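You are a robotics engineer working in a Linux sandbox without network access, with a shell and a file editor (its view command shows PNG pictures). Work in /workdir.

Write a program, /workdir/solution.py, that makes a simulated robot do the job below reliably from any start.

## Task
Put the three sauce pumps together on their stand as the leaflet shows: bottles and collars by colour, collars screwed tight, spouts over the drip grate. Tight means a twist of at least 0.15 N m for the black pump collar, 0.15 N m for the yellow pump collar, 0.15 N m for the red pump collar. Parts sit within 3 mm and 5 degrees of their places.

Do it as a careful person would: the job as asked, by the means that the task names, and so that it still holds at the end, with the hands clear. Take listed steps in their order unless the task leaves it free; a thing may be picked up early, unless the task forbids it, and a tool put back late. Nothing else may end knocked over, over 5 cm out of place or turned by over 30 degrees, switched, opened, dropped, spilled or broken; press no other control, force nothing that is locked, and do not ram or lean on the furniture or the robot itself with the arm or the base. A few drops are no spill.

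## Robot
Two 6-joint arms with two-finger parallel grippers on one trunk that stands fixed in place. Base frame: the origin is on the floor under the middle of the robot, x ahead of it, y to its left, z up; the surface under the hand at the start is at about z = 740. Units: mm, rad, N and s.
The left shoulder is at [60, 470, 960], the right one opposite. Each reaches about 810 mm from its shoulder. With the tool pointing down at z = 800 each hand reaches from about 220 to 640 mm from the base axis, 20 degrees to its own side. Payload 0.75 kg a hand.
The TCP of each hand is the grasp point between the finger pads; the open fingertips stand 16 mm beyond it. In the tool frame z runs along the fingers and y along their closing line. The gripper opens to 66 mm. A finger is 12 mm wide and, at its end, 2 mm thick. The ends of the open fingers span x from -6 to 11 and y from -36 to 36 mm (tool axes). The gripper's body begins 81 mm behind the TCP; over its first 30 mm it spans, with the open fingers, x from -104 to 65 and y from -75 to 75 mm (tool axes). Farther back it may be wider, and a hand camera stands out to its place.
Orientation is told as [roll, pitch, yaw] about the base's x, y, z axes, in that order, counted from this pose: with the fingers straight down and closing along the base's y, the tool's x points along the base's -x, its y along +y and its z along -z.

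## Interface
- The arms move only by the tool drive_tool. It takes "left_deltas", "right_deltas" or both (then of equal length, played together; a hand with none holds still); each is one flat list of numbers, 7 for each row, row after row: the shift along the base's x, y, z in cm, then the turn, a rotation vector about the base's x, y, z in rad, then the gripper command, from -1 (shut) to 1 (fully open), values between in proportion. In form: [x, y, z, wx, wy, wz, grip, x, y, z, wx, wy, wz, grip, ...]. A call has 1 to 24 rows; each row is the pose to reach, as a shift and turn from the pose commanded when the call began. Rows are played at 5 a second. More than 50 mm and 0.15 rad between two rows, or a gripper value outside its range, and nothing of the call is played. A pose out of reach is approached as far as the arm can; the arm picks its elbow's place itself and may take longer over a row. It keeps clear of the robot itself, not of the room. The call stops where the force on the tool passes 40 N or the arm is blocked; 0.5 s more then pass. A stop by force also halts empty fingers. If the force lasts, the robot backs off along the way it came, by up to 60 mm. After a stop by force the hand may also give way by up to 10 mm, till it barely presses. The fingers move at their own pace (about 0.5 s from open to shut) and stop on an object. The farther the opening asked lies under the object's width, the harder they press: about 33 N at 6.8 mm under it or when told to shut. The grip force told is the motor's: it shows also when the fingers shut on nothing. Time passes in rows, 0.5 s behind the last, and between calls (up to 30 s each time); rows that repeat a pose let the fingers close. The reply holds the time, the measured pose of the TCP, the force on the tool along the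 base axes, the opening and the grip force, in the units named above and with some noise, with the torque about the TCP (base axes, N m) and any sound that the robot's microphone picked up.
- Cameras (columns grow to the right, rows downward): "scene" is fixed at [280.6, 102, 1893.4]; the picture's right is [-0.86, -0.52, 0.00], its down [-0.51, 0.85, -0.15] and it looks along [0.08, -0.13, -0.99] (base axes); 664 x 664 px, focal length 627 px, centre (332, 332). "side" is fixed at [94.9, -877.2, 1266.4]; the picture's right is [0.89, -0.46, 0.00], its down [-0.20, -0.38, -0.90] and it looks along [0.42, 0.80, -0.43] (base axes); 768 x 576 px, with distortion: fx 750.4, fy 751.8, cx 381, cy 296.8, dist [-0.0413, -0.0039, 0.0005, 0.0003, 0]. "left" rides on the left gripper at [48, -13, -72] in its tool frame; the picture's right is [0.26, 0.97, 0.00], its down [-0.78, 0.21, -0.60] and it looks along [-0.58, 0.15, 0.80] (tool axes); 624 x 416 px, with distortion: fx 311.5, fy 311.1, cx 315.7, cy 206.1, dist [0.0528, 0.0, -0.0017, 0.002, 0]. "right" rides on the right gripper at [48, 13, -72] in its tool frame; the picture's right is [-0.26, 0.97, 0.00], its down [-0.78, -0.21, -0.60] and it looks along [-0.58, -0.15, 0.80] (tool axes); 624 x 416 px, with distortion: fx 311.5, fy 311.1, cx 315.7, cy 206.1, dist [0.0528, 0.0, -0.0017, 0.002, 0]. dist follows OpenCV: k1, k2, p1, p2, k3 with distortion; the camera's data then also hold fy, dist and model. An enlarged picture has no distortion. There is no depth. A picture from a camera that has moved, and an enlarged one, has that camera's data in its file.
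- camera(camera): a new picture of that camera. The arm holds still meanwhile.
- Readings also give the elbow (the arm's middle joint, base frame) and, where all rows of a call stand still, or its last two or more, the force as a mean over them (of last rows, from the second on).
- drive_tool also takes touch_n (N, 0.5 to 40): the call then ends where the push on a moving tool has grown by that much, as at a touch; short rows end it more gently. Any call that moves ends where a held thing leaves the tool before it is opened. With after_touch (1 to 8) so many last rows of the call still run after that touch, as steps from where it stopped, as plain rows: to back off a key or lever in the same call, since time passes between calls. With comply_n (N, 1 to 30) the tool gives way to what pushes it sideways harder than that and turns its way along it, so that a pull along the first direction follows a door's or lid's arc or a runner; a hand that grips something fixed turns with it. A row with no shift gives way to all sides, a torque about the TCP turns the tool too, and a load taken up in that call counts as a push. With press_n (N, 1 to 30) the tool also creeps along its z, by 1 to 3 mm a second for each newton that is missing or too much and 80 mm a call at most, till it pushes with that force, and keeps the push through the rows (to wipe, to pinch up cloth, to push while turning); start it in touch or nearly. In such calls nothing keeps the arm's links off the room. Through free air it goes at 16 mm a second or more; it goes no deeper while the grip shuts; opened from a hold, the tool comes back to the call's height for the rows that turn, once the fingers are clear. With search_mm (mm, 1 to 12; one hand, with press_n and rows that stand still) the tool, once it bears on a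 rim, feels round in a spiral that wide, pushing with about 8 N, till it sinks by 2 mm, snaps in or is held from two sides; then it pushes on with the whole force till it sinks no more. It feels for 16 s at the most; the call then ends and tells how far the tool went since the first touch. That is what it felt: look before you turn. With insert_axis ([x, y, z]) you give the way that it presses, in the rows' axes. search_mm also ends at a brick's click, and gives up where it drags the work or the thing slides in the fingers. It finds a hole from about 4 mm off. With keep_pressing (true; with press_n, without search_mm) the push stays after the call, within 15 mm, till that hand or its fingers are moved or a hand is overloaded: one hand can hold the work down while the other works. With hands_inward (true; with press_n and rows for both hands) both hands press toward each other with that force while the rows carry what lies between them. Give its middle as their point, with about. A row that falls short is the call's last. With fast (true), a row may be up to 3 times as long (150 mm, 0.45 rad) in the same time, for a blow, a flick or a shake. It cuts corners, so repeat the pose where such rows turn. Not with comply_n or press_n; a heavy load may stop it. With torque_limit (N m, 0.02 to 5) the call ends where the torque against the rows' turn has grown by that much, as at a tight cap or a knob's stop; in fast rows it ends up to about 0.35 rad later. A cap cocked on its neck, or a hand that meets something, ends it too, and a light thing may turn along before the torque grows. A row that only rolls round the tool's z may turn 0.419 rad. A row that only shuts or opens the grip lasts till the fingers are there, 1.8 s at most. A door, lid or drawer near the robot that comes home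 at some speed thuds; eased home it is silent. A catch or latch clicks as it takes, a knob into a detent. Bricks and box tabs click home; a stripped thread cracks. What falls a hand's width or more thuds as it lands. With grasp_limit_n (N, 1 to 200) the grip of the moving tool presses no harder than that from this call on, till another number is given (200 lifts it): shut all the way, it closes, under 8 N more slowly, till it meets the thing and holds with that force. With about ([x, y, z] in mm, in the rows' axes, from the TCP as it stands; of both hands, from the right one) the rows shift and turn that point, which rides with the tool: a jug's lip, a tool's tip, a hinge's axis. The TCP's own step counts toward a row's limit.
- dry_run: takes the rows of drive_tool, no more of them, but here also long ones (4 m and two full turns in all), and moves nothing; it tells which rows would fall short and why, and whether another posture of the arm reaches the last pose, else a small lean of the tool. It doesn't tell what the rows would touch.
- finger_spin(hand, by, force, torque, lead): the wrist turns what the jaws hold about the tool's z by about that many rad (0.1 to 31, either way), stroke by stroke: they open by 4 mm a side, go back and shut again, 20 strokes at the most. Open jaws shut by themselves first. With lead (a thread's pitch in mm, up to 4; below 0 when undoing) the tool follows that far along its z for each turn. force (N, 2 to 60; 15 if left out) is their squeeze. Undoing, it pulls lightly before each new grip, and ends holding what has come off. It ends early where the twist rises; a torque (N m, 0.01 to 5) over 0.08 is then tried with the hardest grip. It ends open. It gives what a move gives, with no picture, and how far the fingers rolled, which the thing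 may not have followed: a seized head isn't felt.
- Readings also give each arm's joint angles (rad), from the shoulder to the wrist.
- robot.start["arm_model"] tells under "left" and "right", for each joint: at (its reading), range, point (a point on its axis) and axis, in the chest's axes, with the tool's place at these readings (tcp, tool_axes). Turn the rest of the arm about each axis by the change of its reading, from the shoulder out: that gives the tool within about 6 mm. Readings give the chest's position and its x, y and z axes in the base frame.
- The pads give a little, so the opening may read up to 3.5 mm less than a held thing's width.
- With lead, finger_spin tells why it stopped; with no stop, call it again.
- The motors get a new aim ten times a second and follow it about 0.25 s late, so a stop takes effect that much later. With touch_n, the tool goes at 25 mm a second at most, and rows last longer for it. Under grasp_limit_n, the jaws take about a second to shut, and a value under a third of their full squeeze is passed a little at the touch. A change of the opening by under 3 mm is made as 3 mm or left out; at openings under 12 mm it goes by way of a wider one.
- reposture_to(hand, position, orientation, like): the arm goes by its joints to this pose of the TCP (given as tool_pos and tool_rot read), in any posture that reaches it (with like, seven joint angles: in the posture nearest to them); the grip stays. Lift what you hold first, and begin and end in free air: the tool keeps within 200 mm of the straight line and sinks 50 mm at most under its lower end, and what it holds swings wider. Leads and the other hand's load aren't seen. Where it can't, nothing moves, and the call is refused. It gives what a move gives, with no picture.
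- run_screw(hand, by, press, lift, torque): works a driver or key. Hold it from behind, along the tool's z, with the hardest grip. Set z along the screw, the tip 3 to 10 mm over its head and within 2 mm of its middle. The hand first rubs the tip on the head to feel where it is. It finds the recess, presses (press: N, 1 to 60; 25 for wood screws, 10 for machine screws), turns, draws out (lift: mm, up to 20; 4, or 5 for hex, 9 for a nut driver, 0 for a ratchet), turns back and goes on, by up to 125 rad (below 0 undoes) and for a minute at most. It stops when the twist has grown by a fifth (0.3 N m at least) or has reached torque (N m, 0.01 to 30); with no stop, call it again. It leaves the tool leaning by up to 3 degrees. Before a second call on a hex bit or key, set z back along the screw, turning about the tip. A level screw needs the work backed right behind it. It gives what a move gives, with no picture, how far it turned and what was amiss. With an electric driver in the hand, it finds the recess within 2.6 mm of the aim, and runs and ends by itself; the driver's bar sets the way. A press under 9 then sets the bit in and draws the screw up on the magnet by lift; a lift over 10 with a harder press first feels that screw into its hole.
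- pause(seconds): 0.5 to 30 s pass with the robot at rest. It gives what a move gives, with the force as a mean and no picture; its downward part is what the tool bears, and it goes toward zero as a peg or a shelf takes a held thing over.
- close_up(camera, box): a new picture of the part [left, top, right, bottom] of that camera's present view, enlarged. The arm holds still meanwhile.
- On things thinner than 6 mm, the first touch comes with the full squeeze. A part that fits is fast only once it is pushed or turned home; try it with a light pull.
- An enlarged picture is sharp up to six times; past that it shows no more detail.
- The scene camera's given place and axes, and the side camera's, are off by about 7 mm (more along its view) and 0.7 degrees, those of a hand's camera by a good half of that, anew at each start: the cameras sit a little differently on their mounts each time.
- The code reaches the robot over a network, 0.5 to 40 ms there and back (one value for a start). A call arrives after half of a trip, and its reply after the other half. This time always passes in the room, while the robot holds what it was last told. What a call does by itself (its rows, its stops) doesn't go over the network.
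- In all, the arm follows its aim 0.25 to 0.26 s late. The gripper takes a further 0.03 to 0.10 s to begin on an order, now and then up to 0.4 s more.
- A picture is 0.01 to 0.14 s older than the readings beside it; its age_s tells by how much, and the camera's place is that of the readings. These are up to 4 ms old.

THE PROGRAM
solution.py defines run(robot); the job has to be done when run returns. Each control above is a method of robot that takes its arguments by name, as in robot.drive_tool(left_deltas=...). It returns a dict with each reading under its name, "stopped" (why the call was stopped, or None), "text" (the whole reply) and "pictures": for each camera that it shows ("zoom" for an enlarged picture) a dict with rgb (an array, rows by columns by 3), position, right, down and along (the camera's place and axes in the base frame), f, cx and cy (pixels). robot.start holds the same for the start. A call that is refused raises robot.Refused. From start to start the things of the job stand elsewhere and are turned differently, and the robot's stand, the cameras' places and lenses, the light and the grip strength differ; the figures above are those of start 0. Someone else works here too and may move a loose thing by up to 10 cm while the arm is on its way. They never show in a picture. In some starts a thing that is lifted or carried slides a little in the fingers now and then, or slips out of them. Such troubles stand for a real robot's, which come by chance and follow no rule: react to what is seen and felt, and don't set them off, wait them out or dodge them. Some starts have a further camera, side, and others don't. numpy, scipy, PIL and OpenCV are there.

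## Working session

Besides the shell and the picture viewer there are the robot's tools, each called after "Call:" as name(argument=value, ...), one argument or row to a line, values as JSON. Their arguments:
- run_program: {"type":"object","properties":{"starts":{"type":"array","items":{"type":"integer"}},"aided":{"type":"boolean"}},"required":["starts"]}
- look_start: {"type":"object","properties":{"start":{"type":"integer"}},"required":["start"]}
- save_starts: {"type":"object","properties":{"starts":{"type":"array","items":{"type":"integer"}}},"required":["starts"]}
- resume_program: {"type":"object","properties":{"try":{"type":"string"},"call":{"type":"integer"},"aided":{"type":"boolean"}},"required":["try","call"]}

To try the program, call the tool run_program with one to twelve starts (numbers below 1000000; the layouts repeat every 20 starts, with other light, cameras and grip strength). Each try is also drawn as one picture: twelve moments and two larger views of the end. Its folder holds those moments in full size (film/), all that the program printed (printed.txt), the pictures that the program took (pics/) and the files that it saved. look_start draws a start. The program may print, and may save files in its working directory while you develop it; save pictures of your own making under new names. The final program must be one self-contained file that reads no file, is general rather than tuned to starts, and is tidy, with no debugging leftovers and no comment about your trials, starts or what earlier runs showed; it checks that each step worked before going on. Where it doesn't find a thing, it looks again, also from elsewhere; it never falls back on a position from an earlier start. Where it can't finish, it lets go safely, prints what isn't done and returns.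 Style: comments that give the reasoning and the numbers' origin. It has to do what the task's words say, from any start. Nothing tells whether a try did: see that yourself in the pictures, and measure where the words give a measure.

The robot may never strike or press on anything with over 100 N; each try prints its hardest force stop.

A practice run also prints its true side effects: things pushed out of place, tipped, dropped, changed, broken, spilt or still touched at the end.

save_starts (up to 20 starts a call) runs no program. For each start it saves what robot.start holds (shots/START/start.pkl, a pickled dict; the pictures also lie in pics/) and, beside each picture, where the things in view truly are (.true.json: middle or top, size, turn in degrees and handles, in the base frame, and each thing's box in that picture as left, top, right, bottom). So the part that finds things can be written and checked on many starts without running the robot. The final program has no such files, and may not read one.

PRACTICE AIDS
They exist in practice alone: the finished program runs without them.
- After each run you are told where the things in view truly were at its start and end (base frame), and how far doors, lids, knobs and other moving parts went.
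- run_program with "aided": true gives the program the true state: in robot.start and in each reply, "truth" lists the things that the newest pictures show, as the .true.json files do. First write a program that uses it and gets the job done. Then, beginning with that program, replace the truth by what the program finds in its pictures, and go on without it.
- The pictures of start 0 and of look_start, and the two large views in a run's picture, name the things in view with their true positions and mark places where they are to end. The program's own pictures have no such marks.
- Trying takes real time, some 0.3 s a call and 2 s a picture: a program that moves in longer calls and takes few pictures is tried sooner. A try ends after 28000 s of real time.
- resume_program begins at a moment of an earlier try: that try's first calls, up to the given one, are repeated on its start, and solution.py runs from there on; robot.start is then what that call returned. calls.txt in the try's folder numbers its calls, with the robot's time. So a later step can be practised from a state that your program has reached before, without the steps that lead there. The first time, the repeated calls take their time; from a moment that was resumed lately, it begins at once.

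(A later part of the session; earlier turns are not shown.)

```bash
cd /workdir && cat src/g_planning.py
```

```text
# ---------------------------------------------------------------------------
# Choosing grasps, viewpoints and ways that keep clear of everything
# ---------------------------------------------------------------------------

APPROACH = 45.0  # the straight way in to a grasp and out of it

# Ways to look at a point: the distance as a multiple of the best one, the angle from the vertical, the
# bearing and the camera's roll. The point is put 0.3 rad above the picture's middle, clear of the fingers.
VIEWS = np.array([(far, lean, rz(bearing) @ ry(-lean) @ -Z, pose(R=rz(bearing) @ ry(-lean) @ frame(-Z, -Y) @ rz(roll) @ rx(-0.3)))
                  for far, lean, bearing, roll
                  in itertools.product((1, 1.25, 1.6, 2.1), np.arange(0.1, 1.4, 0.16), np.arange(0, 6.2, 0.26), (-0.7, 0, 0.7))],
                 [("far", float), ("lean", float), ("sight", float, 3), ("camera", float, (4, 4))])


@dataclasses.dataclass
class Plan:
    arm: Arm
    thing: Thing
    entry: np.ndarray   # the tool's pose in the thing's frame as the fingers go in,
    grasp: np.ndarray   # and once they have closed
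    width: float
    opening: float      # on the way in
    target: np.ndarray  # the thing's pose at the end
    cost: float


def sample(costs, count):
    """The indices of so many of the finite costs: most of the cheapest, and ever fewer of the dearer."""
    order = np.argsort(costs)[:np.isfinite(costs).sum()]
    return order if len(order) <= count else order[np.unique(np.int_(np.linspace(0, 1, count) ** 2 * (len(order) - 1)))]


class Planner:
    def __init__(self, world, arms):
        self.world, self.arms = world, arms
        self.mishaps = 0  # in the present step

    def whim(self, *features):
        """After mishaps, a smooth random cost over the options, so that the next try goes otherwise."""
        chance, features = np.random.default_rng(self.mishaps), np.concatenate(features, -1)
        return 0.2 * min(self.mishaps, 4) * (1 + np.sin(features @ chance.normal(0, 2, features.shape[-1]) + chance.uniform(0, 2 * np.pi)))

    def other(self, arm):
        return next(a for a in self.arms.values() if a is not arm)

    def obstacles(self, *but):
        return [*self.world.shapes(*but), (TRUNK, np.eye(4))]

    def hand_fits(self, arm, tool, opening, obstacles, care=1.0):
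        """With full care the fingers come no nearer than 1 mm, and the rest of the arm, which nothing
        watches, no nearer than 8 mm. With half of it the fingers may graze."""
        forearm, near = links(arm.base, posture(arm.base, tool))[0], 3 * care - 2
        return (clearance(fingers(tool, opening), obstacles, near) >= near
                and clearance([(PALM, tool), (ARM_TUBE, forearm)], obstacles, 8 * care) >= 8 * care)

    def effort(self, arm, tools, widths, obstacles, lift=APPROACH, care=1.0):
        """What it costs to have the hand about these widths at these poses: strain, tilt, and a closing
        line that is not level. It is infinite where the hand does not fit, or the arm could not draw back and lift."""
        q = posture(arm.base, tools)
        cost = (strain(q, 0.16 * care - 0.04) + 0.5 * np.arccos(np.clip(-tools[..., 2, 2], -1, 1)) ** 2 + 3 * np.abs(tools[..., 2, 1])
                + self.whim(tools[..., :3, 2], tools[..., :3, 1] / 2))
        good = np.isfinite(cost)
        for others in backed(tools, APPROACH), shifted(tools, Z * lift):
            p = posture(arm.base, others[good])
            good[good] = workable(p, 0.16 * care - 0.08) & (np.abs(p - q[good]).max(-1) < 1.3 - 0.4 * care)
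        good[good] = may_fit(tools[good], np.broadcast_to(widths, good.shape)[good] + 4.5, obstacles, 3 * care - 2)
        return np.where(good, cost, np.inf)

    def opening_for(self, arm, thing, T, tool, grasp, width, spread, care):
        """The widest opening at which the hand gets in to a thing that lies at T; None if there is none,
        or if the closing fingers, or the thing as they turn it, would meet something else."""
        around, own = self.obstacles(thing), [(thing.kind.body, T)]
        lying = clearance([(thing.shape, T)], around, 0)
        if self.hand_fits(arm, tool, width, around, care) and clearance([(thing.shape, tool @ inverse(grasp))], around, 0) > lying - 2:
            for spare in 10, 7, 1.5 + 3 * care:
                opening = min(spread + 2 * spare, OPEN)
                if all(self.hand_fits(arm, backed(tool, back), opening, around + own, care) for back in (0, 12, 28, APPROACH)):
                    return opening
        return None

    def room_at(self, arm, thing, target, grasp, width, care):
        """Whether the hand can set the thing down there, open and draw back."""
        around, tool = self.obstacles(thing), target @ grasp
        return all(self.hand_fits(arm, T, min(width + (4.5 if thing.kind in SWEPT else 8), OPEN), around, care)
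                   for T in (tool, backed(tool, 20), backed(tool, APPROACH), shifted(tool, Z * APPROACH)))

    def ways_in(self, kind, T, daring):
        """Grasps of a thing that lies at T: the tool's poses on the way in, and in the thing's frame once the
        fingers have closed, the width then and the spread before, and the costs. Daring adds the odd grips,
        and draws random variants: pointed between the steps, up to 3 mm off the middle of the pads, and up
        to 60 degrees askew, so that the closing fingers (14 mm wide) turn the thing."""
        grasps, widths, costs = kind.grasps(daring > 0)
        if not daring:
            return T @ grasps, grasps, widths, widths, costs
        chance = np.random.default_rng([self.mishaps, daring])
        some = chance.integers(len(grasps), size=min(60 * len(grasps), 60000))
        lean, aside, twist = chance.uniform(-1, 1, (3, len(some))) * [[0.09], [3], [rad(60)]]
        twist *= chance.random(len(some)) < 0.6
        grasps = backed(grasps[some], -12)
        grasps[:, :3, :3] = grasps[:, :3, :3] @ Rotation.from_rotvec(np.outer(lean, Y)).as_matrix()
        grasps = shifted(grasps, grasps[:, :3, 0] * aside[:, None])
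        tools = T @ grasps
        tools[:, :3, :3] = Rotation.from_rotvec(np.outer(twist, Z)).as_matrix() @ tools[:, :3, :3]
        spreads = (widths[some] + 14 * np.abs(np.sin(twist))) / np.cos(twist)
        costs = np.where(spreads < OPEN - 8, costs[some] + 2 * np.abs(twist) + np.abs(aside) / 6, np.inf)
        return backed(tools, 12), backed(grasps, 12), widths[some], spreads, costs

    def plan(self, thing, targets, lift=APPROACH, extra=0.0, start=None, daring=0):
        """The cheapest way to take a thing and bring it to one of these poses from lift above; extra
        is a cost for each of them. None if there is no way. Daring 2 also halves the margins."""
        start, around, care = thing.T if start is None else start, self.obstacles(thing), 0.5 if daring > 1 else 1.0
        tools, grasps, widths, spreads, own = self.ways_in(thing.kind, start, daring)
        options, extra = [], np.broadcast_to(extra, len(targets))
        targets, extra = targets[np.isfinite(extra)], extra[np.isfinite(extra)]
        for arm in self.arms.values():
            picks = self.effort(arm, tools, spreads, around, care=care) + own + self.whim(grasps[:, :3, 3] / 30)
            chosen = sample(picks, 150000 // (len(targets) + 1))
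            costs = picks[chosen, None] + self.effort(arm, targets @ grasps[chosen, None], widths[chosen, None], around, lift) + extra
            options += [(row[k], arm, g, k) for g, row in zip(chosen, costs) for k in np.argsort(row)[:6] if row[k] < np.inf]
        openings, best, checks = {}, None, 0
        for cost, arm, g, k in sorted(options, key=lambda option: option[0]):
            if (best and cost > best.cost) or checks > (150 if best else 600):
                break
            if (arm, g) not in openings:
                openings[arm, g] = self.opening_for(arm, thing, start, tools[g], grasps[g], widths[g], spreads[g], care)
                checks += 1
            if (opening := openings[arm, g]) is None:
                continue
            cost += 0.12 * (min(spreads[g] + 20, OPEN) - opening)
            if not best or cost < best.cost:
                checks += 1
                if self.room_at(arm, thing, targets[k], grasps[g], widths[g], 1.0):
                    best = Plan(arm, thing, inverse(start) @ tools[g], grasps[g], widths[g], opening, targets[k], cost)
        return best

    def best_target(self, arm, targets, lift, extra=0.0):
        """Which of these poses the hand best brings its load to as it is held; None if it can to none."""
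        for care in 1.0, 0.5:
            costs = self.effort(arm, targets @ arm.grasp, arm.width, self.obstacles(arm.load), lift, care) + extra
            for k in sample(costs, 200):
                if self.room_at(arm, arm.load, targets[k], arm.grasp, arm.width, care):
                    return targets[k]
        return None

    def stops(self, thing, rests, keep_out=()):
        """Poses in which a thing can be left on the table or the plain board, and their costs: it needs 20 mm of
        room all round and is best off with 45, and near is better than far. Room is read off a map with cells of 5 mm."""
        world = self.world
        corner, size = world.front @ pose([*BARE[0], 0]), np.ptp(BARE, axis=0)
        free = np.pad(np.ones(np.int_(size / 5) - 2, np.uint8), 1)
        for shape, T in [*world.shapes(thing), *keep_out]:
            for hull in shape.hulls:
                outline = cv2.convexHull(np.int32(apply(inverse(corner) @ T, hull.points)[:, 1::-1] / 5).copy())
                cv2.drawContours(free, [outline], 0, 0, 1 if shape is BOARD.shape else cv2.FILLED)
        places = apply(corner, block(np.arange(0, size[0], 25), np.arange(0, size[1], 25), [2]))
        places = places[world.in_sight(places)]
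        if world.board.T is not None:
            places[:, 2] += 8 * (BOARD.shape.distance(apply(inverse(world.board.T), places)) < 0)
        lies = np.array([levelled(thing.kind, T) for up in rests for T in resting(thing.kind, up, (0, 0), rad(10 if thing.shape.radius > 100 else 20), True)])
        poses = np.concatenate([shifted(lies, place - Z * TABLE) for place in places])
        local = inverse(corner) @ poses
        points = thing.shape.skin[::len(thing.shape.skin) // 60] @ local[:, :2, :3].transpose(0, 2, 1) + local[:, None, :2, 3]
        i, j = np.clip(np.int_(points / 5), 0, np.subtract(free.shape, 1)).T
        room = 5 * cv2.distanceTransform(free, cv2.DIST_L2, 3)[i, j].min(0)
        costs = np.where(room < 20, np.inf, np.maximum(45 - room, 0) / 25 + norm(poses[:, :3, 3] - thing.middle, axis=1) / 1000)
        # Those that both hands can reach are few, and get a sample of their own.
        shared = np.all([norm((poses[:, :3, 3] - arm.base)[:, :2], axis=1) < 680 for arm in self.arms.values()], 0)
        ranks = costs + self.whim(poses[:, :2, 3] / 100)
        chosen = np.union1d(sample(ranks, 900), sample(np.where(shared, ranks, np.inf), 900))
        if not len(chosen):
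            raise Trouble(f"there is no room to set the {thing.name} down")
        return poses[chosen], costs[chosen]

    def plan_by_table(self, thing, targets, lift, keep_out=()):
        """A way to set a thing down on the table so that it can then be brought to one of the targets,
        with as little daring as it takes. Failing that, or with no targets, so that it is easy to take."""
        kind, around = thing.kind, self.obstacles(thing)
        stops, costs = self.stops(thing, kind.rests[:kind.flat], keep_out)
        grasps, widths, own = kind.grasps()
        easy, onward = np.full((2, len(stops)), np.inf)
        for arm in self.arms.values():
            ends = own if targets is None else own + self.effort(arm, targets @ grasps[:, None], widths[:, None], around, lift).min(1)
            for least, bases in (easy, own), (onward, ends):
                some = sample(bases, 200)
                picks = self.effort(arm, shifted(stops, Z * -2)[:, None] @ grasps[some], widths[some], around) + bases[some]
                np.minimum(least, picks.min(1, initial=np.inf), out=least)
        for daring in range(3):
            for _ in range(5):
                plan = self.plan(thing, stops, extra=costs + onward, daring=daring)
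                if plan is None:
                    break
                if targets is None or self.plan(thing, targets, lift, start=shifted(plan.target, Z * -2)):
                    return plan
                onward[np.abs((stops - plan.target) * [50, 50, 50, 1]).max((1, 2)) < 40] = np.inf
        # A thing that is upside down is best laid on its side, from where it can be stood up.
        plans = (self.plan(thing, stops, extra=costs + easy - stops[:, 2, 2], daring=daring) for daring in range(3))
        return next(filter(None, plans), None)

    def hindrance(self, thing, keep_out):
        """The nearest loose part without which a hand could take a thing."""
        others = [part for part in self.world.parts if part is not thing and part.T is not None and not part.fitted]
        for other in sorted(others, key=lambda part: norm(part.middle - thing.middle) - part.shape.radius)[:3]:
            with supposing(other, None):
                helps = self.plan_by_table(thing, None, 0, keep_out)
            if helps and self.plan_by_table(other, None, 0, keep_out):
                return other
        raise Trouble(f"no hand can take the {thing.name} as it lies")

    def viewpoint(self, arm, marks, distance, slant, across=None, unlike=(), but=None):
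        """A posture from which the hand's camera sees most of these points, and its cost: from about
        this distance and angle from the vertical, and 45 degrees or more from the directions unlike.
        With across it is at right angles to that direction if it can be, and beside the other arm."""
        point, other = marks.mean(0), self.other(arm).body()
        loads, beside = [a.load for a in self.arms.values()], other * (across is not None)
        obstacles, screens = self.obstacles(*loads), self.world.shapes(*loads, but) + other[:4]
        far, lean, sights = VIEWS["far"], VIEWS["lean"], VIEWS["sight"]
        tools = shifted(VIEWS["camera"], point - sights * distance * far[:, None]) @ inverse(arm.mount)
        q = posture(arm.base, tools)
        costs = strain(q) + 1.5 * far + 1.5 * np.abs(lean - slant) + 0.25 * np.abs(q - arm.q).max(1) + self.whim(sights)
        costs += sum(17 * np.maximum(sights @ direction - 0.7, 0) for direction in unlike)
        if across is not None:
            costs += 2.5 * (sights @ across) ** 2
        best = None, np.inf
        for k in np.argsort(np.nan_to_num(costs, nan=np.inf))[:700]:
            if not costs[k] < best[1]:
                break
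            cost = costs[k] + 5 * hidden(marks, (tools[k] @ arm.mount)[:3, 3], screens).mean()
            if cost < best[1] and clearance(arm.body(q[k]), obstacles, 25) >= 25 and clearance(arm.body(q[k]), beside, 60) >= 60:
                best = q[k], cost
        return best

    def route(self, arm, q, obstacles):
        """Corners of a clear way to a posture: straight if it can be, else lifted by the shoulder,
        else folded in between. It keeps 20 mm from everything, or failing that, as much as it can."""
        ends, tight = [arm.q, q], []
        margins = [clearance(arm.body(end), obstacles, 20) for end in ends]
        for rank, (level, fold) in enumerate([*itertools.product((0, 800, 860, 920, 980), [0]), *itertools.product((0, 860, 980), (0.5, 1))]):
            lows = [min(lowest(shape, T) for shape, T in arm.body(end)[1:]) for end in ends]
            first, last = (end - np.eye(6)[1] * min(max(level - low, 0) / norm(forward(0, end)[:2, 3]), 0.8) for end, low in zip(ends, lows))
            corners = [first, *[end + fold * (parked(arm.hand) - end) * [0, 1, 1, 0, 0, 0] for end in (first, last) if fold], last, q]
            path = along([arm.q, *corners])
            way = np.cumsum(norm(np.diff([forward(0, p)[:3, 3] for p in path], axis=0, prepend=[forward(0, arm.q)[:3, 3]]), axis=1))
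            # Near its ends the way cannot be wider than they are.
            needed = np.minimum(20, np.minimum(margins[0] + 0.2 * way, margins[1] + 0.2 * (way[-1] - way)) - 2)
            gaps = np.array([clearance(arm.body(p), obstacles, least) for p, least in zip(path, needed)])
            if np.all(gaps >= needed):
                return corners
            if gaps.min() > min(*margins, 8) - 4:
                tight.append(((needed - gaps).sum() + rank, corners))
        return min(tight, key=lambda option: option[0])[1] if tight else None

    def travel(self, arm, q):
        """Go to a posture, after parking the other arm if it is in the way."""
        other = self.other(arm)
        corners = self.route(arm, q, self.obstacles(arm.load))
        if corners is None:
            raise NoWay(f"no clear way for the {arm.hand} arm")
        if any(clearance(arm.body(p), other.body(), 35, 0) < 35 for p in along([arm.q, *corners])):
            if other.load:
                corners = self.route(arm, q, self.obstacles(arm.load, other.load) + other.body())
            else:
                self.park(other)
        if corners is None:
            raise NoWay(f"no way for the {arm.hand} arm past the other")
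        arm.make_sure()
        arm.follow(corners)

    def park(self, *arms):
        """Where no way is clear by the model, the arm is lifted first."""
        moves = {}
        for arm in arms:
            if np.abs(arm.q - parked(arm.hand)).max() > 0.1:
                corners = self.route(arm, parked(arm.hand), self.obstacles(arm.load) + self.other(arm).body())
                moves[arm] = corners or [arm.q - np.eye(6)[1] * 0.4, parked(arm.hand)]
        if moves:
            follow_together(moves)


def along(corners):
    """Joint vectors between these corners, so close that no part of the hand moves more than 25 mm."""
    reach = np.array([650, 650, 500, 220, 220, 120])
    return [q for a, b in zip(corners, corners[1:]) for q in np.linspace(a, b, 2 + int(norm((b - a) * reach) / 25))[1:]]
```

```bash
cd /workdir && cat src/f_world.py
```

```text
# ---------------------------------------------------------------------------
# What lies where, as the scene camera shows it
# ---------------------------------------------------------------------------

# Rectangles of the table (lowest and highest x, y). A thing is first sought on the side on which
# it is laid out, or near where it was last seen, and then everywhere.
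EVERYWHERE = np.array([[220.0, -600.0], [860.0, 640.0]])
MIDDLE, LEFT, RIGHT = np.array([[[340, -140], [640, 200]], [[270, 60], [830, 580]], [[240, -520], [800, 40]]], float)
BARE = np.array([[20.0, -585.0], [520.0, 640.0]])  # where things may be set down, from the middle of the table's front edge
FLOOR = Shape([block((-200, 1), (-900, 900), (-1, 0))])  # what shows beyond the table's front edge


class Thing:
    def __init__(self, kind, tint, zone):
        self.kind, self.shape, self.zone = kind, kind.shape, zone
        self.colour = tint if kind in (BOTTLE, COLLAR) else None  # the pump that it is made for
        self.tint = "dull" if (kind, tint) == (COLLAR, "black") else tint
        self.name = f"{tint} {kind.name}" if self.colour else kind.name
        self.T = None       # its pose; None while it is not found
        self.lost = False   # its pose is in doubt, and kept only to steer clear of
        self.guesses = []   # other poses that the picture would allow
        self.score = 0.0    # how well the scene camera's picture fits; 0 if the pose is not from there
        self.pump = None    # the colour of the pump that it is part of
        self.fitted = False
        self.done = False   # a fitted collar is yet to be screwed down, and a head to be turned
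        self.turned = 0.0   # by how much it has been screwed

    @property
    def middle(self):
        return apply(self.T, self.shape.middle)

    def lose(self):
        """It is to be sought anew, first within the 10 cm or so that it may have been moved."""
        self.zone = np.clip(self.middle[:2] + [[-130], [130]], *EVERYWHERE)
        self.lost, self.fitted, self.done = True, False, False

    def loose_at(self, T):
        self.T, self.guesses, self.score, self.fitted, self.done = T, [T], 0.0, False, False


def levelled(kind, T):
    """A lying round thing's turn about its own axis is chosen so that its x is level."""
    level = np.cross(Z, T[:3, 2])
    return T if kind.symmetry or norm(level) < 0.3 else pose(T[:3, 3], frame(T[:3, 2], level))


@contextlib.contextmanager
def supposing(thing, T):
    """For planning: as if a thing lay at T, or with None, were gone."""
    real, thing.T = thing.T, T
    try:
        yield
    finally:
        thing.T = real


class World:
    def __init__(self, scene, leaflet):
        self.scene = scene
        self.leaflet, self.stand = Thing(LEAFLET, "any", None), Thing(STAND, "any", MIDDLE)
        self.rack, self.board = Thing(RACK, "wood", RIGHT), Thing(BOARD, "wood", LEFT)
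        self.leaflet.T = leaflet
        self.parts = [Thing(GUTTER, "black", LEFT), Thing(GRATE, "grey", LEFT),
                      *[Thing(kind, colour, LEFT) for kind in (BOTTLE, COLLAR) for colour in POCKETS],
                      *[Thing(kind, tint, RIGHT) for kind, tint in ((BARREL, "grey"), (HEAD, "any"), (SPRING, "any")) for _ in POCKETS]]
        self.things = [self.leaflet, self.stand, self.rack, self.board, *self.parts]
        self.view = None   # the table as the last survey showed it,
        self.stood = None  # and the stand's pose then
        self.front = None  # a pose on the table's front edge, with x onto the table
        self.doubted = []  # kinds and places at which a close look has not found them

    def shapes(self, *but):
        return [(thing.shape, thing.T) for thing in self.things if thing.T is not None and thing not in but]

    def fitted(self, kind, pump=None):
        return next((part for part in self.parts if part.fitted and part.kind is kind and part.pump == pump), None)

    def seat(self, kind, pump):
        return self.stand.T @ pose([*POCKETS.get(pump, (0, GUTTER_Y)), kind.seat])

    def doubts(self, kind, point):
        return sum(each is kind and norm((place - point)[:2]) < 12 for each, place in self.doubted)

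    def in_sight(self, point):
        surveyed = np.all((point[..., :2] > EVERYWHERE[0] + 25) & (point[..., :2] < EVERYWHERE[1] - 25), -1)
        return surveyed & self.scene.whole.inside(self.scene.whole.pixels(point), 45)

    def in_rack(self, T):
        """Whether a thing stands in one of the rack's holes, which go down to its board."""
        if self.rack.T is None or abs(T[2, 2]) < 0.98:
            return False
        holes = apply(self.rack.T, [(x, y, 0) for x, *_ in _rails for y in (-85, 0, 85)])
        return norm((holes - T[:3, 3])[:, :2], axis=1).min() < 9

    def rested(self, thing, T, eye):
        """One picture does not tell the height: T slid along the line of sight to the lowest
        place where the thing is clear of the table and of what is fixed on it."""
        ray = apply(T, thing.shape.middle) - eye
        ray = ray / ray[2]
        T = shifted(T, ray * (TABLE - lowest(thing.shape, T)))
        if thing not in self.parts:
            return T
        if thing.kind in (BARREL, HEAD, SPRING) and self.in_rack(T):
            return shifted(T, ray * 8)
        fixed = self.shapes(self.leaflet, *[part for part in self.parts if not part.fitted])
        for lift in range(0, 170, 2):
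            there = shifted(T, ray * lift)
            depth = -clearance([(thing.shape, there)], fixed, 0)
            # What cuts a little into a wall lies beside it, not on top of it.
            if depth < 1.2 or (depth < 4 and any(clearance([(thing.shape, shifted(there, 3 * way))], fixed, 0) > -1.2
                                                 for way in (X, Y, -X, -Y))):
                return there
        return T

    def judged(self, view, thing, T):
        """How well a pose explains the picture's edges and colours; 0.35 and more is good."""
        part = view.around(apply(T, thing.shape.middle), thing.shape.radius + 8)
        off_colour = 1 - part.tinted(thing.tint, part.pixels(apply(T, thing.shape.core))).mean()
        return part.evidence(thing.shape, T, self.shapes(thing)) - 0.4 * off_colour

    def refined(self, view, thing, T):
        tilt = 0.001 if thing not in self.parts else 0.02 if thing.shape.radius > 100 else 0.18
        spread = freedom([2.5, 2.5, 0.01], [tilt, tilt, min(4 / thing.shape.radius, 0.6)])
        return self.rested(thing, fit(thing.shape, self.rested(thing, T, view.eye), [view], spread, self.shapes(thing)), view.eye)

    def find_front(self, view):
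        """The table's front edge: the first straight line before the boards with a step in colour along
        most of its length. (The joints of the floor's tiles make stronger ones farther out.)"""
        boards = np.array([thing.T[:3, 3] for thing in (self.board, self.rack)])
        turns = heading(boards[0] - boards[1]) - np.pi / 2 + np.arange(-0.15, 0.15, 0.005)
        lines = np.array([[pose(boards.mean(0) - rz(a) @ X * out, rz(a)) for a in turns] for out in range(170, 260, 2)])
        sides = block((-2.5, 2.5), np.arange(-440, 440, 10), [0]).reshape(2, -1, 3)
        u, v = np.clip(view.pixels([apply(T, sides) for T in np.concatenate(lines)]), 0, view.size - 1).astype(int).T
        colours = np.log(view.rgb[v, u] + 25.0)
        steps = np.percentile(norm(colours[:, 0] - colours[:, 1], axis=-1), 30, axis=0).reshape(len(lines), -1)
        first = np.argmax(steps.max(1) > min(0.17, steps.max() / 2))
        self.front = np.concatenate(lines[first:first + 4])[steps[first:first + 4].argmax()]

    def account(self, views):
        """Tell the views which edges belong to what has been found, or to the floor."""
        for view in views:
            view.known = self.shapes(self.leaflet, *self.parts)
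            view.covered = self.shapes(self.stand, self.rack, self.board) + [(FLOOR, self.front)] * (self.front is not None) + view.blockers

    def spots(self, view, thing, zone, rests):
        """The likeliest places in a rectangle, best first."""
        counts = np.ceil((zone[1] - zone[0]) / (300 if thing.shape.radius > 60 else 200)).astype(int)
        cell, found = (zone[1] - zone[0]) / counts, []
        for index in np.ndindex(*counts):
            found += spot(view, thing.kind, thing.tint, rests, zone[0] + cell * np.add(index, 0.5), cell.max() / 2, 6)
        return [T for _, T in sorted(found, key=lambda f: -f[0])]

    def fresh(self, view, thing, poses):
        """Those of the poses that are not on a thing found, a place doubted twice, or one just given."""
        places = []
        for T in poses:
            middle, core = apply(T, thing.shape.middle), apply(T, thing.shape.core)
            if self.doubts(thing.kind, middle) < 2 and all(norm((middle - place)[:2]) > 12 for place in places):
                beneath = view.on_plane(view.pixels(core), Z * (TABLE - 20))
                if hidden(beneath, view.eye, view.covered).mean() < 0.3:
                    places.append(middle)
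                    yield T

    def find(self, views, things, zone, rests, enough):
        """Give these like things the best places in the zone, one after the other."""
        fine, rough = views[0], views[int(things[0].shape.radius > 60)]
        self.account(views)
        spots = self.spots(rough, things[0], zone, rests)
        for thing in things:
            kind = thing.kind
            guesses = [self.refined(fine, thing, T) for T in itertools.islice(self.fresh(fine, thing, spots), 3)]
            scores = [self.judged(fine, thing, T) for T in guesses]
            if max(scores, default=0) < 0.6 * enough:
                return
            guesses, scores = [guesses[np.argmax(scores)]], [max(scores)]
            if thing in self.parts:
                # The place is sure sooner than the way it lies, so the other ways are tried there.
                ways = spot(rough, kind, thing.tint, [*kind.rests, *kind.odd_rests * int(scores[0] < 0.55)],
                            apply(guesses[0], kind.shape.middle)[:2], min(0.6 * kind.shape.radius + 4, 36), 1)
                guesses += [self.refined(fine, thing, T) for _, T in sorted(ways, key=lambda f: -f[0])[:5]]
                scores += [self.judged(fine, thing, T) for T in guesses[1:]]
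            if max(scores) < enough:
                return
            thing.score, thing.guesses = max(scores), [guesses[k] for k in np.argsort(scores)[::-1] if scores[k] > 0.6 * max(scores)]
            thing.T = levelled(kind, thing.guesses[0])
            if self.front is None and self.board.T is not None and self.rack.T is not None:
                self.find_front(views[1])
            self.account(views)

    def seek(self, views, things):
        for everywhere, odd, enough in ((False, False, 0.3), (False, True, 0.25), (True, False, 0.3), (True, True, 0.2)):
            for _, group in itertools.groupby(things, lambda thing: (thing.kind, thing.tint)):
                lost = [thing for thing in group if thing.T is None]
                if lost:
                    zones, kind = np.vstack([thing.zone for thing in lost]), lost[0].kind
                    self.find(views, lost, EVERYWHERE if everywhere else np.array([zones.min(0), zones.max(0)]),
                              [*kind.rests, *kind.odd_rests * odd], enough if kind.odd_rests else 0.2)

    def low_middle(self, thing):
        """A wrong way of lying makes the scene camera put a thing too high; this is halfway down from there."""
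        eye = self.scene.whole.eye
        return thing.middle - (eye - thing.middle) / (eye - thing.middle)[2] * (lowest(thing.shape, thing.T) - TABLE) / 2

    def identify(self, thing, pictures, others):
        """How well, and in which pose, a loose thing fits close pictures from different sides. Besides
        the scene camera's guesses, all its ways of lying are tried in each picture. Lying flat on
        its support is the favoured explanation; any other must explain a seventh more."""
        kind, shape, fits = thing.kind, thing.shape, []
        starts = [(T, self.scene.whole.eye) for T in thing.guesses]
        for picture in pictures:
            place = picture.on_plane(picture.pixels(self.low_middle(thing)), Z * (TABLE + shape.half.min() + 5))[:2]
            view = from_above([picture], place - shape.radius - 80, place + shape.radius + 80, 2.0 if shape.radius < 60 else 1.0)
            ways = sorted(spot(view, kind, "any", [*kind.rests, *kind.odd_rests], place, 20 + min(shape.radius / 2, 20), 1), key=lambda way: -way[0])
            starts += [(self.rested(thing, T, picture.eye), picture.eye) for _, T in ways[:5]]
        for guess, eye in starts:
            # A guess is least sure along the line of sight that it comes from.
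            loose = looseness(kind, guess, 0, 4 if shape.radius > 100 else 6, 0.3)
            loose[:3, :3] = frame(apply(guess, shape.middle) - eye, X) * [3.5, 3.5, 6]
            flat = freedom([3.5, 3.5, 1.5], [0.003, 0.003, min(5 / shape.radius, 0.3)])
            for spread, favour in [(loose, 0.87), (flat, 1.0)][:1 + (np.abs(guess[2, :3]).max() > 0.999)]:
                score, T = matched(kind, guess, pictures, spread, others)
                fits.append((favour * score, T, spread, favour))
        # The best few are fitted once more, with the edges that show in their new poses.
        for _, guess, spread, favour in sorted(fits, key=lambda f: -f[0])[:4]:
            score, T = matched(kind, guess, pictures, spread * 0.6, others)
            fits.append((favour * score, T, spread, favour))
        note("  identify", np.sort([f[0] for f in fits])[::-1][:8])
        return max(fits, key=lambda f: f[0])[:2]

    def tie(self, thing, T):
        """The shift that puts a pose, as a hand's camera found it, where the scene camera last showed
        the thing, and at rest; and how well it fits there."""
        spread = freedom([3, 3, 0.01], 0.001)
        there = self.rested(thing, fit(thing.shape, T, [self.view], spread, self.shapes(thing)), self.view.eye)
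        return apply(there, thing.shape.middle) - apply(T, thing.shape.middle), self.judged(self.view, thing, there)

    def survey(self, pictures, but=()):
        """Check that each thing is where it was, and seek those that are not."""
        views = [from_above(pictures, EVERYWHERE[0] - 30, EVERYWHERE[1] + 30, scale) for scale in (2.0, 1.0)]
        self.view = views[0]
        loose = [thing for thing in (self.rack, self.board, *self.parts) if not thing.fitted and thing not in but]
        for thing in loose:
            if thing.T is not None and thing.score and self.judged(views[0], thing, thing.guesses[0]) < 0.7 * thing.score:
                thing.lose()
        for thing in self.things:
            thing.T, thing.lost = None if thing.lost else thing.T, False
        self.follow_stand(views)
        self.seek(views, loose)

    def follow_stand(self, views):
        """What is fitted goes along with it."""
        stand, riders = self.stand, {part: part.T for part in self.parts if part.fitted}
        T = None if stand.T is None else self.refined(views[0], stand, stand.T)
        if T is None or self.judged(views[0], stand, T) < 0.25:
            for thing in (stand, *riders):
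                thing.T = None
            self.seek(views, [stand])
            T = stand.T
        # Seen between the bottles, its place is less sure than it was; 2 mm count as no change.
        stand.T = self.stood if T is None or (riders and norm(gap(self.stood, T) * [1, 1, 1, 0, 0, 130]) < 2) else T
        for part, before in riders.items():
            part.T = stand.T @ inverse(self.stood) @ before
        self.stood = stand.T
        if T is None:
            raise Trouble("the stand is not in sight")
```

```bash
cd /workdir && cat src/d_arm.py
```

```text
# ---------------------------------------------------------------------------
# Moving an arm
# ---------------------------------------------------------------------------

OPEN, EMPTY = 66.0, 0.6  # the widest opening, and the most that fingers shut on nothing read
TRACE = []


class Arm:
    """One arm. Poses given to it and told by it are true ones: the calibration supplies the
    offsets between the motors' readings and the links, and the place of the hand's camera.
    What error is left is put down to the shoulder's place, and corrected at each close look."""

    def __init__(self, robot, hand):
        self.robot, self.hand = robot, hand
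        self.base = self.base_at_stand = SHOULDER[hand]
        self.offsets = np.zeros(6)
        self.read(robot.start)
        self.lag = np.zeros(6)  # command minus reading, joint by joint,
        self.sure = 0           # and for how many more calls that may be trusted
        self.way = np.zeros(6)  # the side to which each joint's play is taken up
        self.opening = OPEN     # the opening asked for
        self.load = None        # the thing in the fingers,
        self.grasp = None       # the tool's pose in its frame,
        self.held = 0.0         # and the opening read on it
        self.lens = Picture.of(robot.start["pictures"][hand], told_pose(robot.start["pictures"][hand]))
        self.told_mount = inverse(forward(self.base, self.motors)) @ self.lens.T
        self.mount = self.told_mount
        self.aim = np.zeros(6), np.eye(3)  # a posture, and the turn that its last picture needed

    def read(self, reply):
        """The tool's place is told more finely than the joints, so the two are merged."""
        hand = self.hand
        q = np.array(reply[hand + "_joint angles"], float)[[0, 1, 3, 4, 5, 6]] * MIRROR[hand]
        told = pose(reply[hand + "_tool_pos"], Rotation.from_euler("xyz", reply[hand + "_tool_rot"]).as_matrix() @ DOWN)
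        self.motors = self.motors_for(told, q)
        self.width = reply[hand + "_width"]
        self.reply = reply

    def motors_for(self, told, q):
        weight = np.r_[[10.0] * 3, [1000.0] * 3]  # one over the steps of 0.1 mm and 1 mrad
        A = np.vstack([jacobian(q) * weight[:, None], 300 * np.eye(6)])
        b = np.r_[gap(forward(SHOULDER[self.hand], q), told) * weight, np.zeros(6)]
        return q + np.linalg.lstsq(A, b, rcond=None)[0]

    @property
    def q(self):
        return self.motors + self.offsets

    @property
    def tool(self):
        return forward(self.base, self.q)

    @property
    def carried(self):
        return self.tool @ inverse(self.grasp)

    def body(self, q=None, opening=None):
        """The shapes and poses of the forearm, the gripper and its load."""
        forearm, tool = links(self.base, self.q if q is None else q)
        load = [(self.load.shape, tool @ inverse(self.grasp))] if self.load else []
        return [(ARM_TUBE, forearm), *gripper(tool, self.width if opening is None else opening), *load]

    def play(self, q):
        """By how much the command leads a joint that has moved backward and forward, as measured
        with small steps in many postures. The shoulder's share grows with the reach that it bears."""
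        reach = norm(apply(forward(0, q), Z * -100)[:2])
        return np.array([[-3, -5 - 0.081 * reach, -12.5, -2, -4, -2.5], [3, 5.5 - 0.0195 * reach, 0, 2.5, 1, 3]]) / 1000

    def commands(self, path):
        """The motor commands that take the links through these joint vectors. A row that taking
        up the play would make too long (50 mm, 0.15 rad) is split."""
        lag, before, out = self.lag, self.q, [self.motors + self.lag]
        for q in path:
            back, ahead = self.play(q)
            # A step of under 1.5 mrad does not call for all of the play to be taken up.
            share = np.clip(np.abs(q - before) / 0.0015, 0, 1) ** 2
            lag = lag + share * (np.where(q > before, ahead, back) - lag)
            command, before = q - self.offsets + lag, q
            step = gap(forward(0, out[-1]), forward(0, command))
            out += list(np.linspace(out[-1], command, 2 + int(max(norm(step[:3]) / 47, norm(step[3:]) / 0.14)))[1:])
        return out[1:]

    def rows(self, commands):
        start = forward(0, self.motors + self.lag)
        steps = [gap(start, forward(0, q)) for q in commands]
        return [float(v) for step in steps for v in (*step[:3] / 10, *step[3:], np.clip(2 * self.opening / OPEN - 1, -1, 1))]

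    def played(self, reply, last_command):
        """Book a call. Where it ended early, the command rests about where the arm does."""
        self.read(reply)
        if reply["stopped"] or "out of reach" in reply["text"] or np.abs(last_command - self.motors).max() > 0.15:
            self.lag, self.sure = np.zeros(6), 0
        else:
            self.lag, self.sure = last_command - self.motors, max(self.sure - 1, 0)

    def make_sure(self):
        """Rows count from the command, which no reading tells, and so their small errors add up.
        A move to a given pose fixes it. In free air only."""
        if not self.sure:
            command = self.motors + self.lag
            told = forward(SHOULDER[self.hand], command)
            with contextlib.suppress(self.robot.Refused):
                reply = self.robot.reposture_to(hand=self.hand, position=told[:3, 3].tolist(),
                                                orientation=Rotation.from_matrix(told[:3, :3] @ DOWN).as_euler("xyz").tolist(),
                                                like=np.insert(self.motors * MIRROR[self.hand], 2, 0).tolist())
                self.sure = 30
                note("  resync", self.hand, np.subtract(reply[self.hand + "_tool_pos"], self.reply[self.hand + "_tool_pos"]), self.lag * 1000)
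                self.played(reply, command)

    def drive(self, commands, opening=None, **options):
        """Play motor commands in calls of up to 24 rows."""
        self.opening = self.opening if opening is None else opening
        for first in range(0, len(commands), 24):
            part = commands[first:first + 24]
            reply = self.robot.drive_tool(**{self.hand + "_deltas": self.rows(part)}, **options)
            self.played(reply, part[-1])
            self.heed(reply)

    def heed(self, reply):
        if self.load and self.width < self.held - 2.5:
            self.held = self.width
            raise Trouble(f"the {self.load.name} has slipped: the fingers are at {self.width} mm")
        if reply["stopped"] or "out of reach" in reply["text"]:
            raise Trouble(reply["stopped"] or f"the {self.hand} arm fell short")

    def spaced(self, corners, pace=1.0):
        """Joint vectors along these corners, spaced for rows: at most 38 mm and 0.11 rad, which
        leaves room under the limits for the play to be taken up, and with shorter steps at both
        ends so that the soft arm does not swing."""
        dense = [self.q]
        for q in corners:
            dense += list(np.linspace(dense[-1], q, 2 + int(np.abs(q - dense[-1]).max() / 0.1))[1:])
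        tools = [forward(0, q) for q in dense]
        length = [0.0]
        for i in range(1, len(dense)):
            step = gap(tools[i - 1], tools[i])
            length.append(length[-1] + 1e-9 + max(norm(step[:3]) / 38, norm(step[3:]) / 0.11,
                                                  np.abs(dense[i] - dense[i - 1]).max() / 0.22) / pace)
        total = length[-1]
        if total < 0.4:
            return [dense[-1]]
        middle = np.linspace(0, total, 1 + int(np.ceil(total)))
        at = np.r_[middle[1] * 0.35, middle[1:-1], total - middle[1] * 0.35, total]
        return list(np.column_stack([np.interp(at, length, column) for column in np.transpose(dense)]))

    def follow(self, corners, pace=1.0, opening=None, **options):
        path = [self.q, *self.spaced(corners, pace)]
        self.way = np.sign(path[-1] - path[-2]) * (np.abs(path[-1] - path[-2]) > 0.001)
        self.drive(self.commands(path[1:]), opening, **options)

    def line(self, T, start=None):
        """Joint vectors along the straight way to T; None where the arm cannot follow it."""
        q = self.q if start is None else start
        origin = forward(self.base, q)
        step = gap(origin, T)
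        count = 1 + int(max(norm(step[:3]) / 15, norm(step[3:]) / 0.1))
        path = []
        for i in range(1, count + 1):
            before, q = q, posture_near(self.base, nudged(origin, step * i / count), q)
            if not workable(q, -0.03) or np.abs(q - before).max() > 0.6:
                return None
            path.append(q)
        return path

    def straight(self, T, pace=1.0, opening=None, **options):
        path = self.line(T)
        if path is None:
            raise Trouble(f"the {self.hand} arm cannot go straight to {np.round(T[:3, 3])}")
        self.follow(path, pace, opening, **options)

    def nudge(self, step, rows=1, then=(), opening=None, **options):
        """Move the command by a small step, and then to these shifts from there, leaving the play
        as it is taken up."""
        command = self.motors + self.lag
        steps = [np.multiply(step, k / rows) for k in range(1, rows + 1)] + [step + np.r_[shift, 0, 0, 0] for shift in then]
        path = [posture_near(0, nudged(forward(0, command), step), command) for step in steps]
        if np.isnan(path).any():
            raise Trouble(f"the {self.hand} arm is at the end of its reach")
        self.drive(path, opening, **options)

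    def rise(self, height):
        """Up by the shoulder alone, which the arm can do even at the end of its reach."""
        self.follow([self.q - np.eye(6)[1] * height / norm((self.tool[:3, 3] - self.base)[:2])], pace=0.4)

    def roll(self, to):
        """Turn the last joint alone, for which a row may be 0.419 rad long."""
        command, by = self.motors + self.lag, to - self.q[5]
        self.drive([command + np.eye(6)[5] * a for a in np.linspace(0, by, 2 + int(abs(by) / 0.4))[1:]])

    @property
    def lead(self):
        """The step from the reading to the command; against something, it is what presses."""
        return gap(forward(0, self.motors), forward(0, self.motors + self.lag))

    @property
    def pressing(self):
        """How far (mm) the command leads the tool beyond the joints' play; each mm presses with about 2 N."""
        return jacobian(self.q)[:3] @ (self.lag - np.clip(self.lag, *self.play(self.q)))

    @property
    def borne(self):
        return self.reply[self.hand + "_wrist_force"][2]

    def inch(self, shift, point, way, stride):
        """A small step of a point of the tool: this shift, and a stride along the way. Turning
        the shoulder or the elbow back jolts the tool, so the stride is varied to avoid that.
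        A joint that must turn back has most of its play taken up first."""
        weight = np.r_[1, 1, 1, 100, 100, 100]
        J = jacobian(self.q, point) * weight[:, None]
        strides = stride * np.array([1, 1.3, 0.7, 1.6, 2])
        steps = (shift + np.outer(strides, np.r_[way, 0, 0, 0])) * weight @ np.linalg.solve(J.T @ J + 10 * np.eye(6), J.T).T
        turnings = (np.sign(steps) != self.way) & (np.abs(steps) * norm(J, axis=0) > 0.2)
        best = (turnings @ [0, 3, 1, 0, 0, 0]).argmin()
        step, turning, (back, ahead) = steps[best], turnings[best], self.play(self.q)
        change = step + turning * 0.85 * (np.where(step > 0, ahead, back) - self.lag)
        self.way = np.where(turning, np.sign(step), self.way)
        rows = 1 + int(norm(J @ change) / 12)
        self.drive(list(self.motors + self.lag + np.linspace(0, 1, rows + 1)[1:, None] * change))

    def close_in(self, T, point=(0, 0, 0), way=-Z, stride=2.5, touch=0.0):
        """Inch along a way till the tool is at T, steering a point of it onto the line that leads there.
        Each call is carried out to about 0.4 mm, anew every time, so only part of a miss is corrected.
        It ends early where something holds the tool back, and tells how far was left to go. The play
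        is uncertain by 4 mm, so that is heeded sooner in the last stretch (touch), where it is expected.
        Near its base the arm is stiff, and the force tells sooner; friction reads as up to 7 N of it."""
        limit = 7 + np.clip(self.pressing @ way, 0, 8)
        for step in range(60):
            miss = gap(self.tool @ pose(point), T @ pose(point))
            left = miss[:3] @ way
            TRACE.append(np.r_[-miss, self.q, self.lag, self.way, self.borne, self.pressing @ way])
            if left < 0.7 or self.pressing @ way > (3 if left < touch else limit) or (step and self.borne > 14):
                break
            aside, turn = miss[:3] - left * way, miss[3:] * np.clip(norm(miss[3:]) / 0.015, 0, 0.7)
            self.inch(np.r_[aside * np.clip(norm(aside) / 1.5, 0.5, 0.85), turn], point, way, min(left, stride))
        return left

    def grip(self, opening, **options):
        self.drive([self.motors + self.lag], opening, **options)

    def picture(self, centre=None, half=None):
        """The hand camera's whole view, or an enlargement that shows half (mm) about a point."""
        self.lens.T = self.tool @ self.mount
        shot = self.robot.close_up(camera=self.hand, box=self.lens.box(centre, half))["pictures"]["zoom"]
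        # The arm creeps a little between calls; the picture's own pose tells where it was.
        motors = self.motors_for(told_pose(shot) @ inverse(self.told_mount), self.motors)
        self.lag, self.motors = self.lag + self.motors - motors, motors
        picture = Picture.of(shot, self.tool @ self.mount, fingers(self.tool, self.width))
        picture.motors, picture.hand = motors, self.hand
        return picture


def follow_together(moves):
    """Both arms go through their joint vectors at once; moves maps each arm to its corners."""
    plans = {arm: arm.commands(arm.spaced(corners)) for arm, corners in moves.items()}
    count = max(map(len, plans.values())) + 1
    plans = {arm: plan + plan[-1:] * (count - len(plan)) for arm, plan in plans.items()}
    for first in range(0, count, 24):
        parts = {arm: plan[first:first + 24] for arm, plan in plans.items()}
        reply = next(iter(moves)).robot.drive_tool(**{arm.hand + "_deltas": arm.rows(part) for arm, part in parts.items()})
        for arm, part in parts.items():
            arm.played(reply, part[-1])
        for arm in parts:
            arm.heed(reply)


def parked(hand):
    """Folded and turned outward, where the arm hides nothing on the table from the scene camera."""
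    return np.array([1.3 * SIDE[hand], -0.4, 1.95, 0.0, 1.59, 0.0])
```

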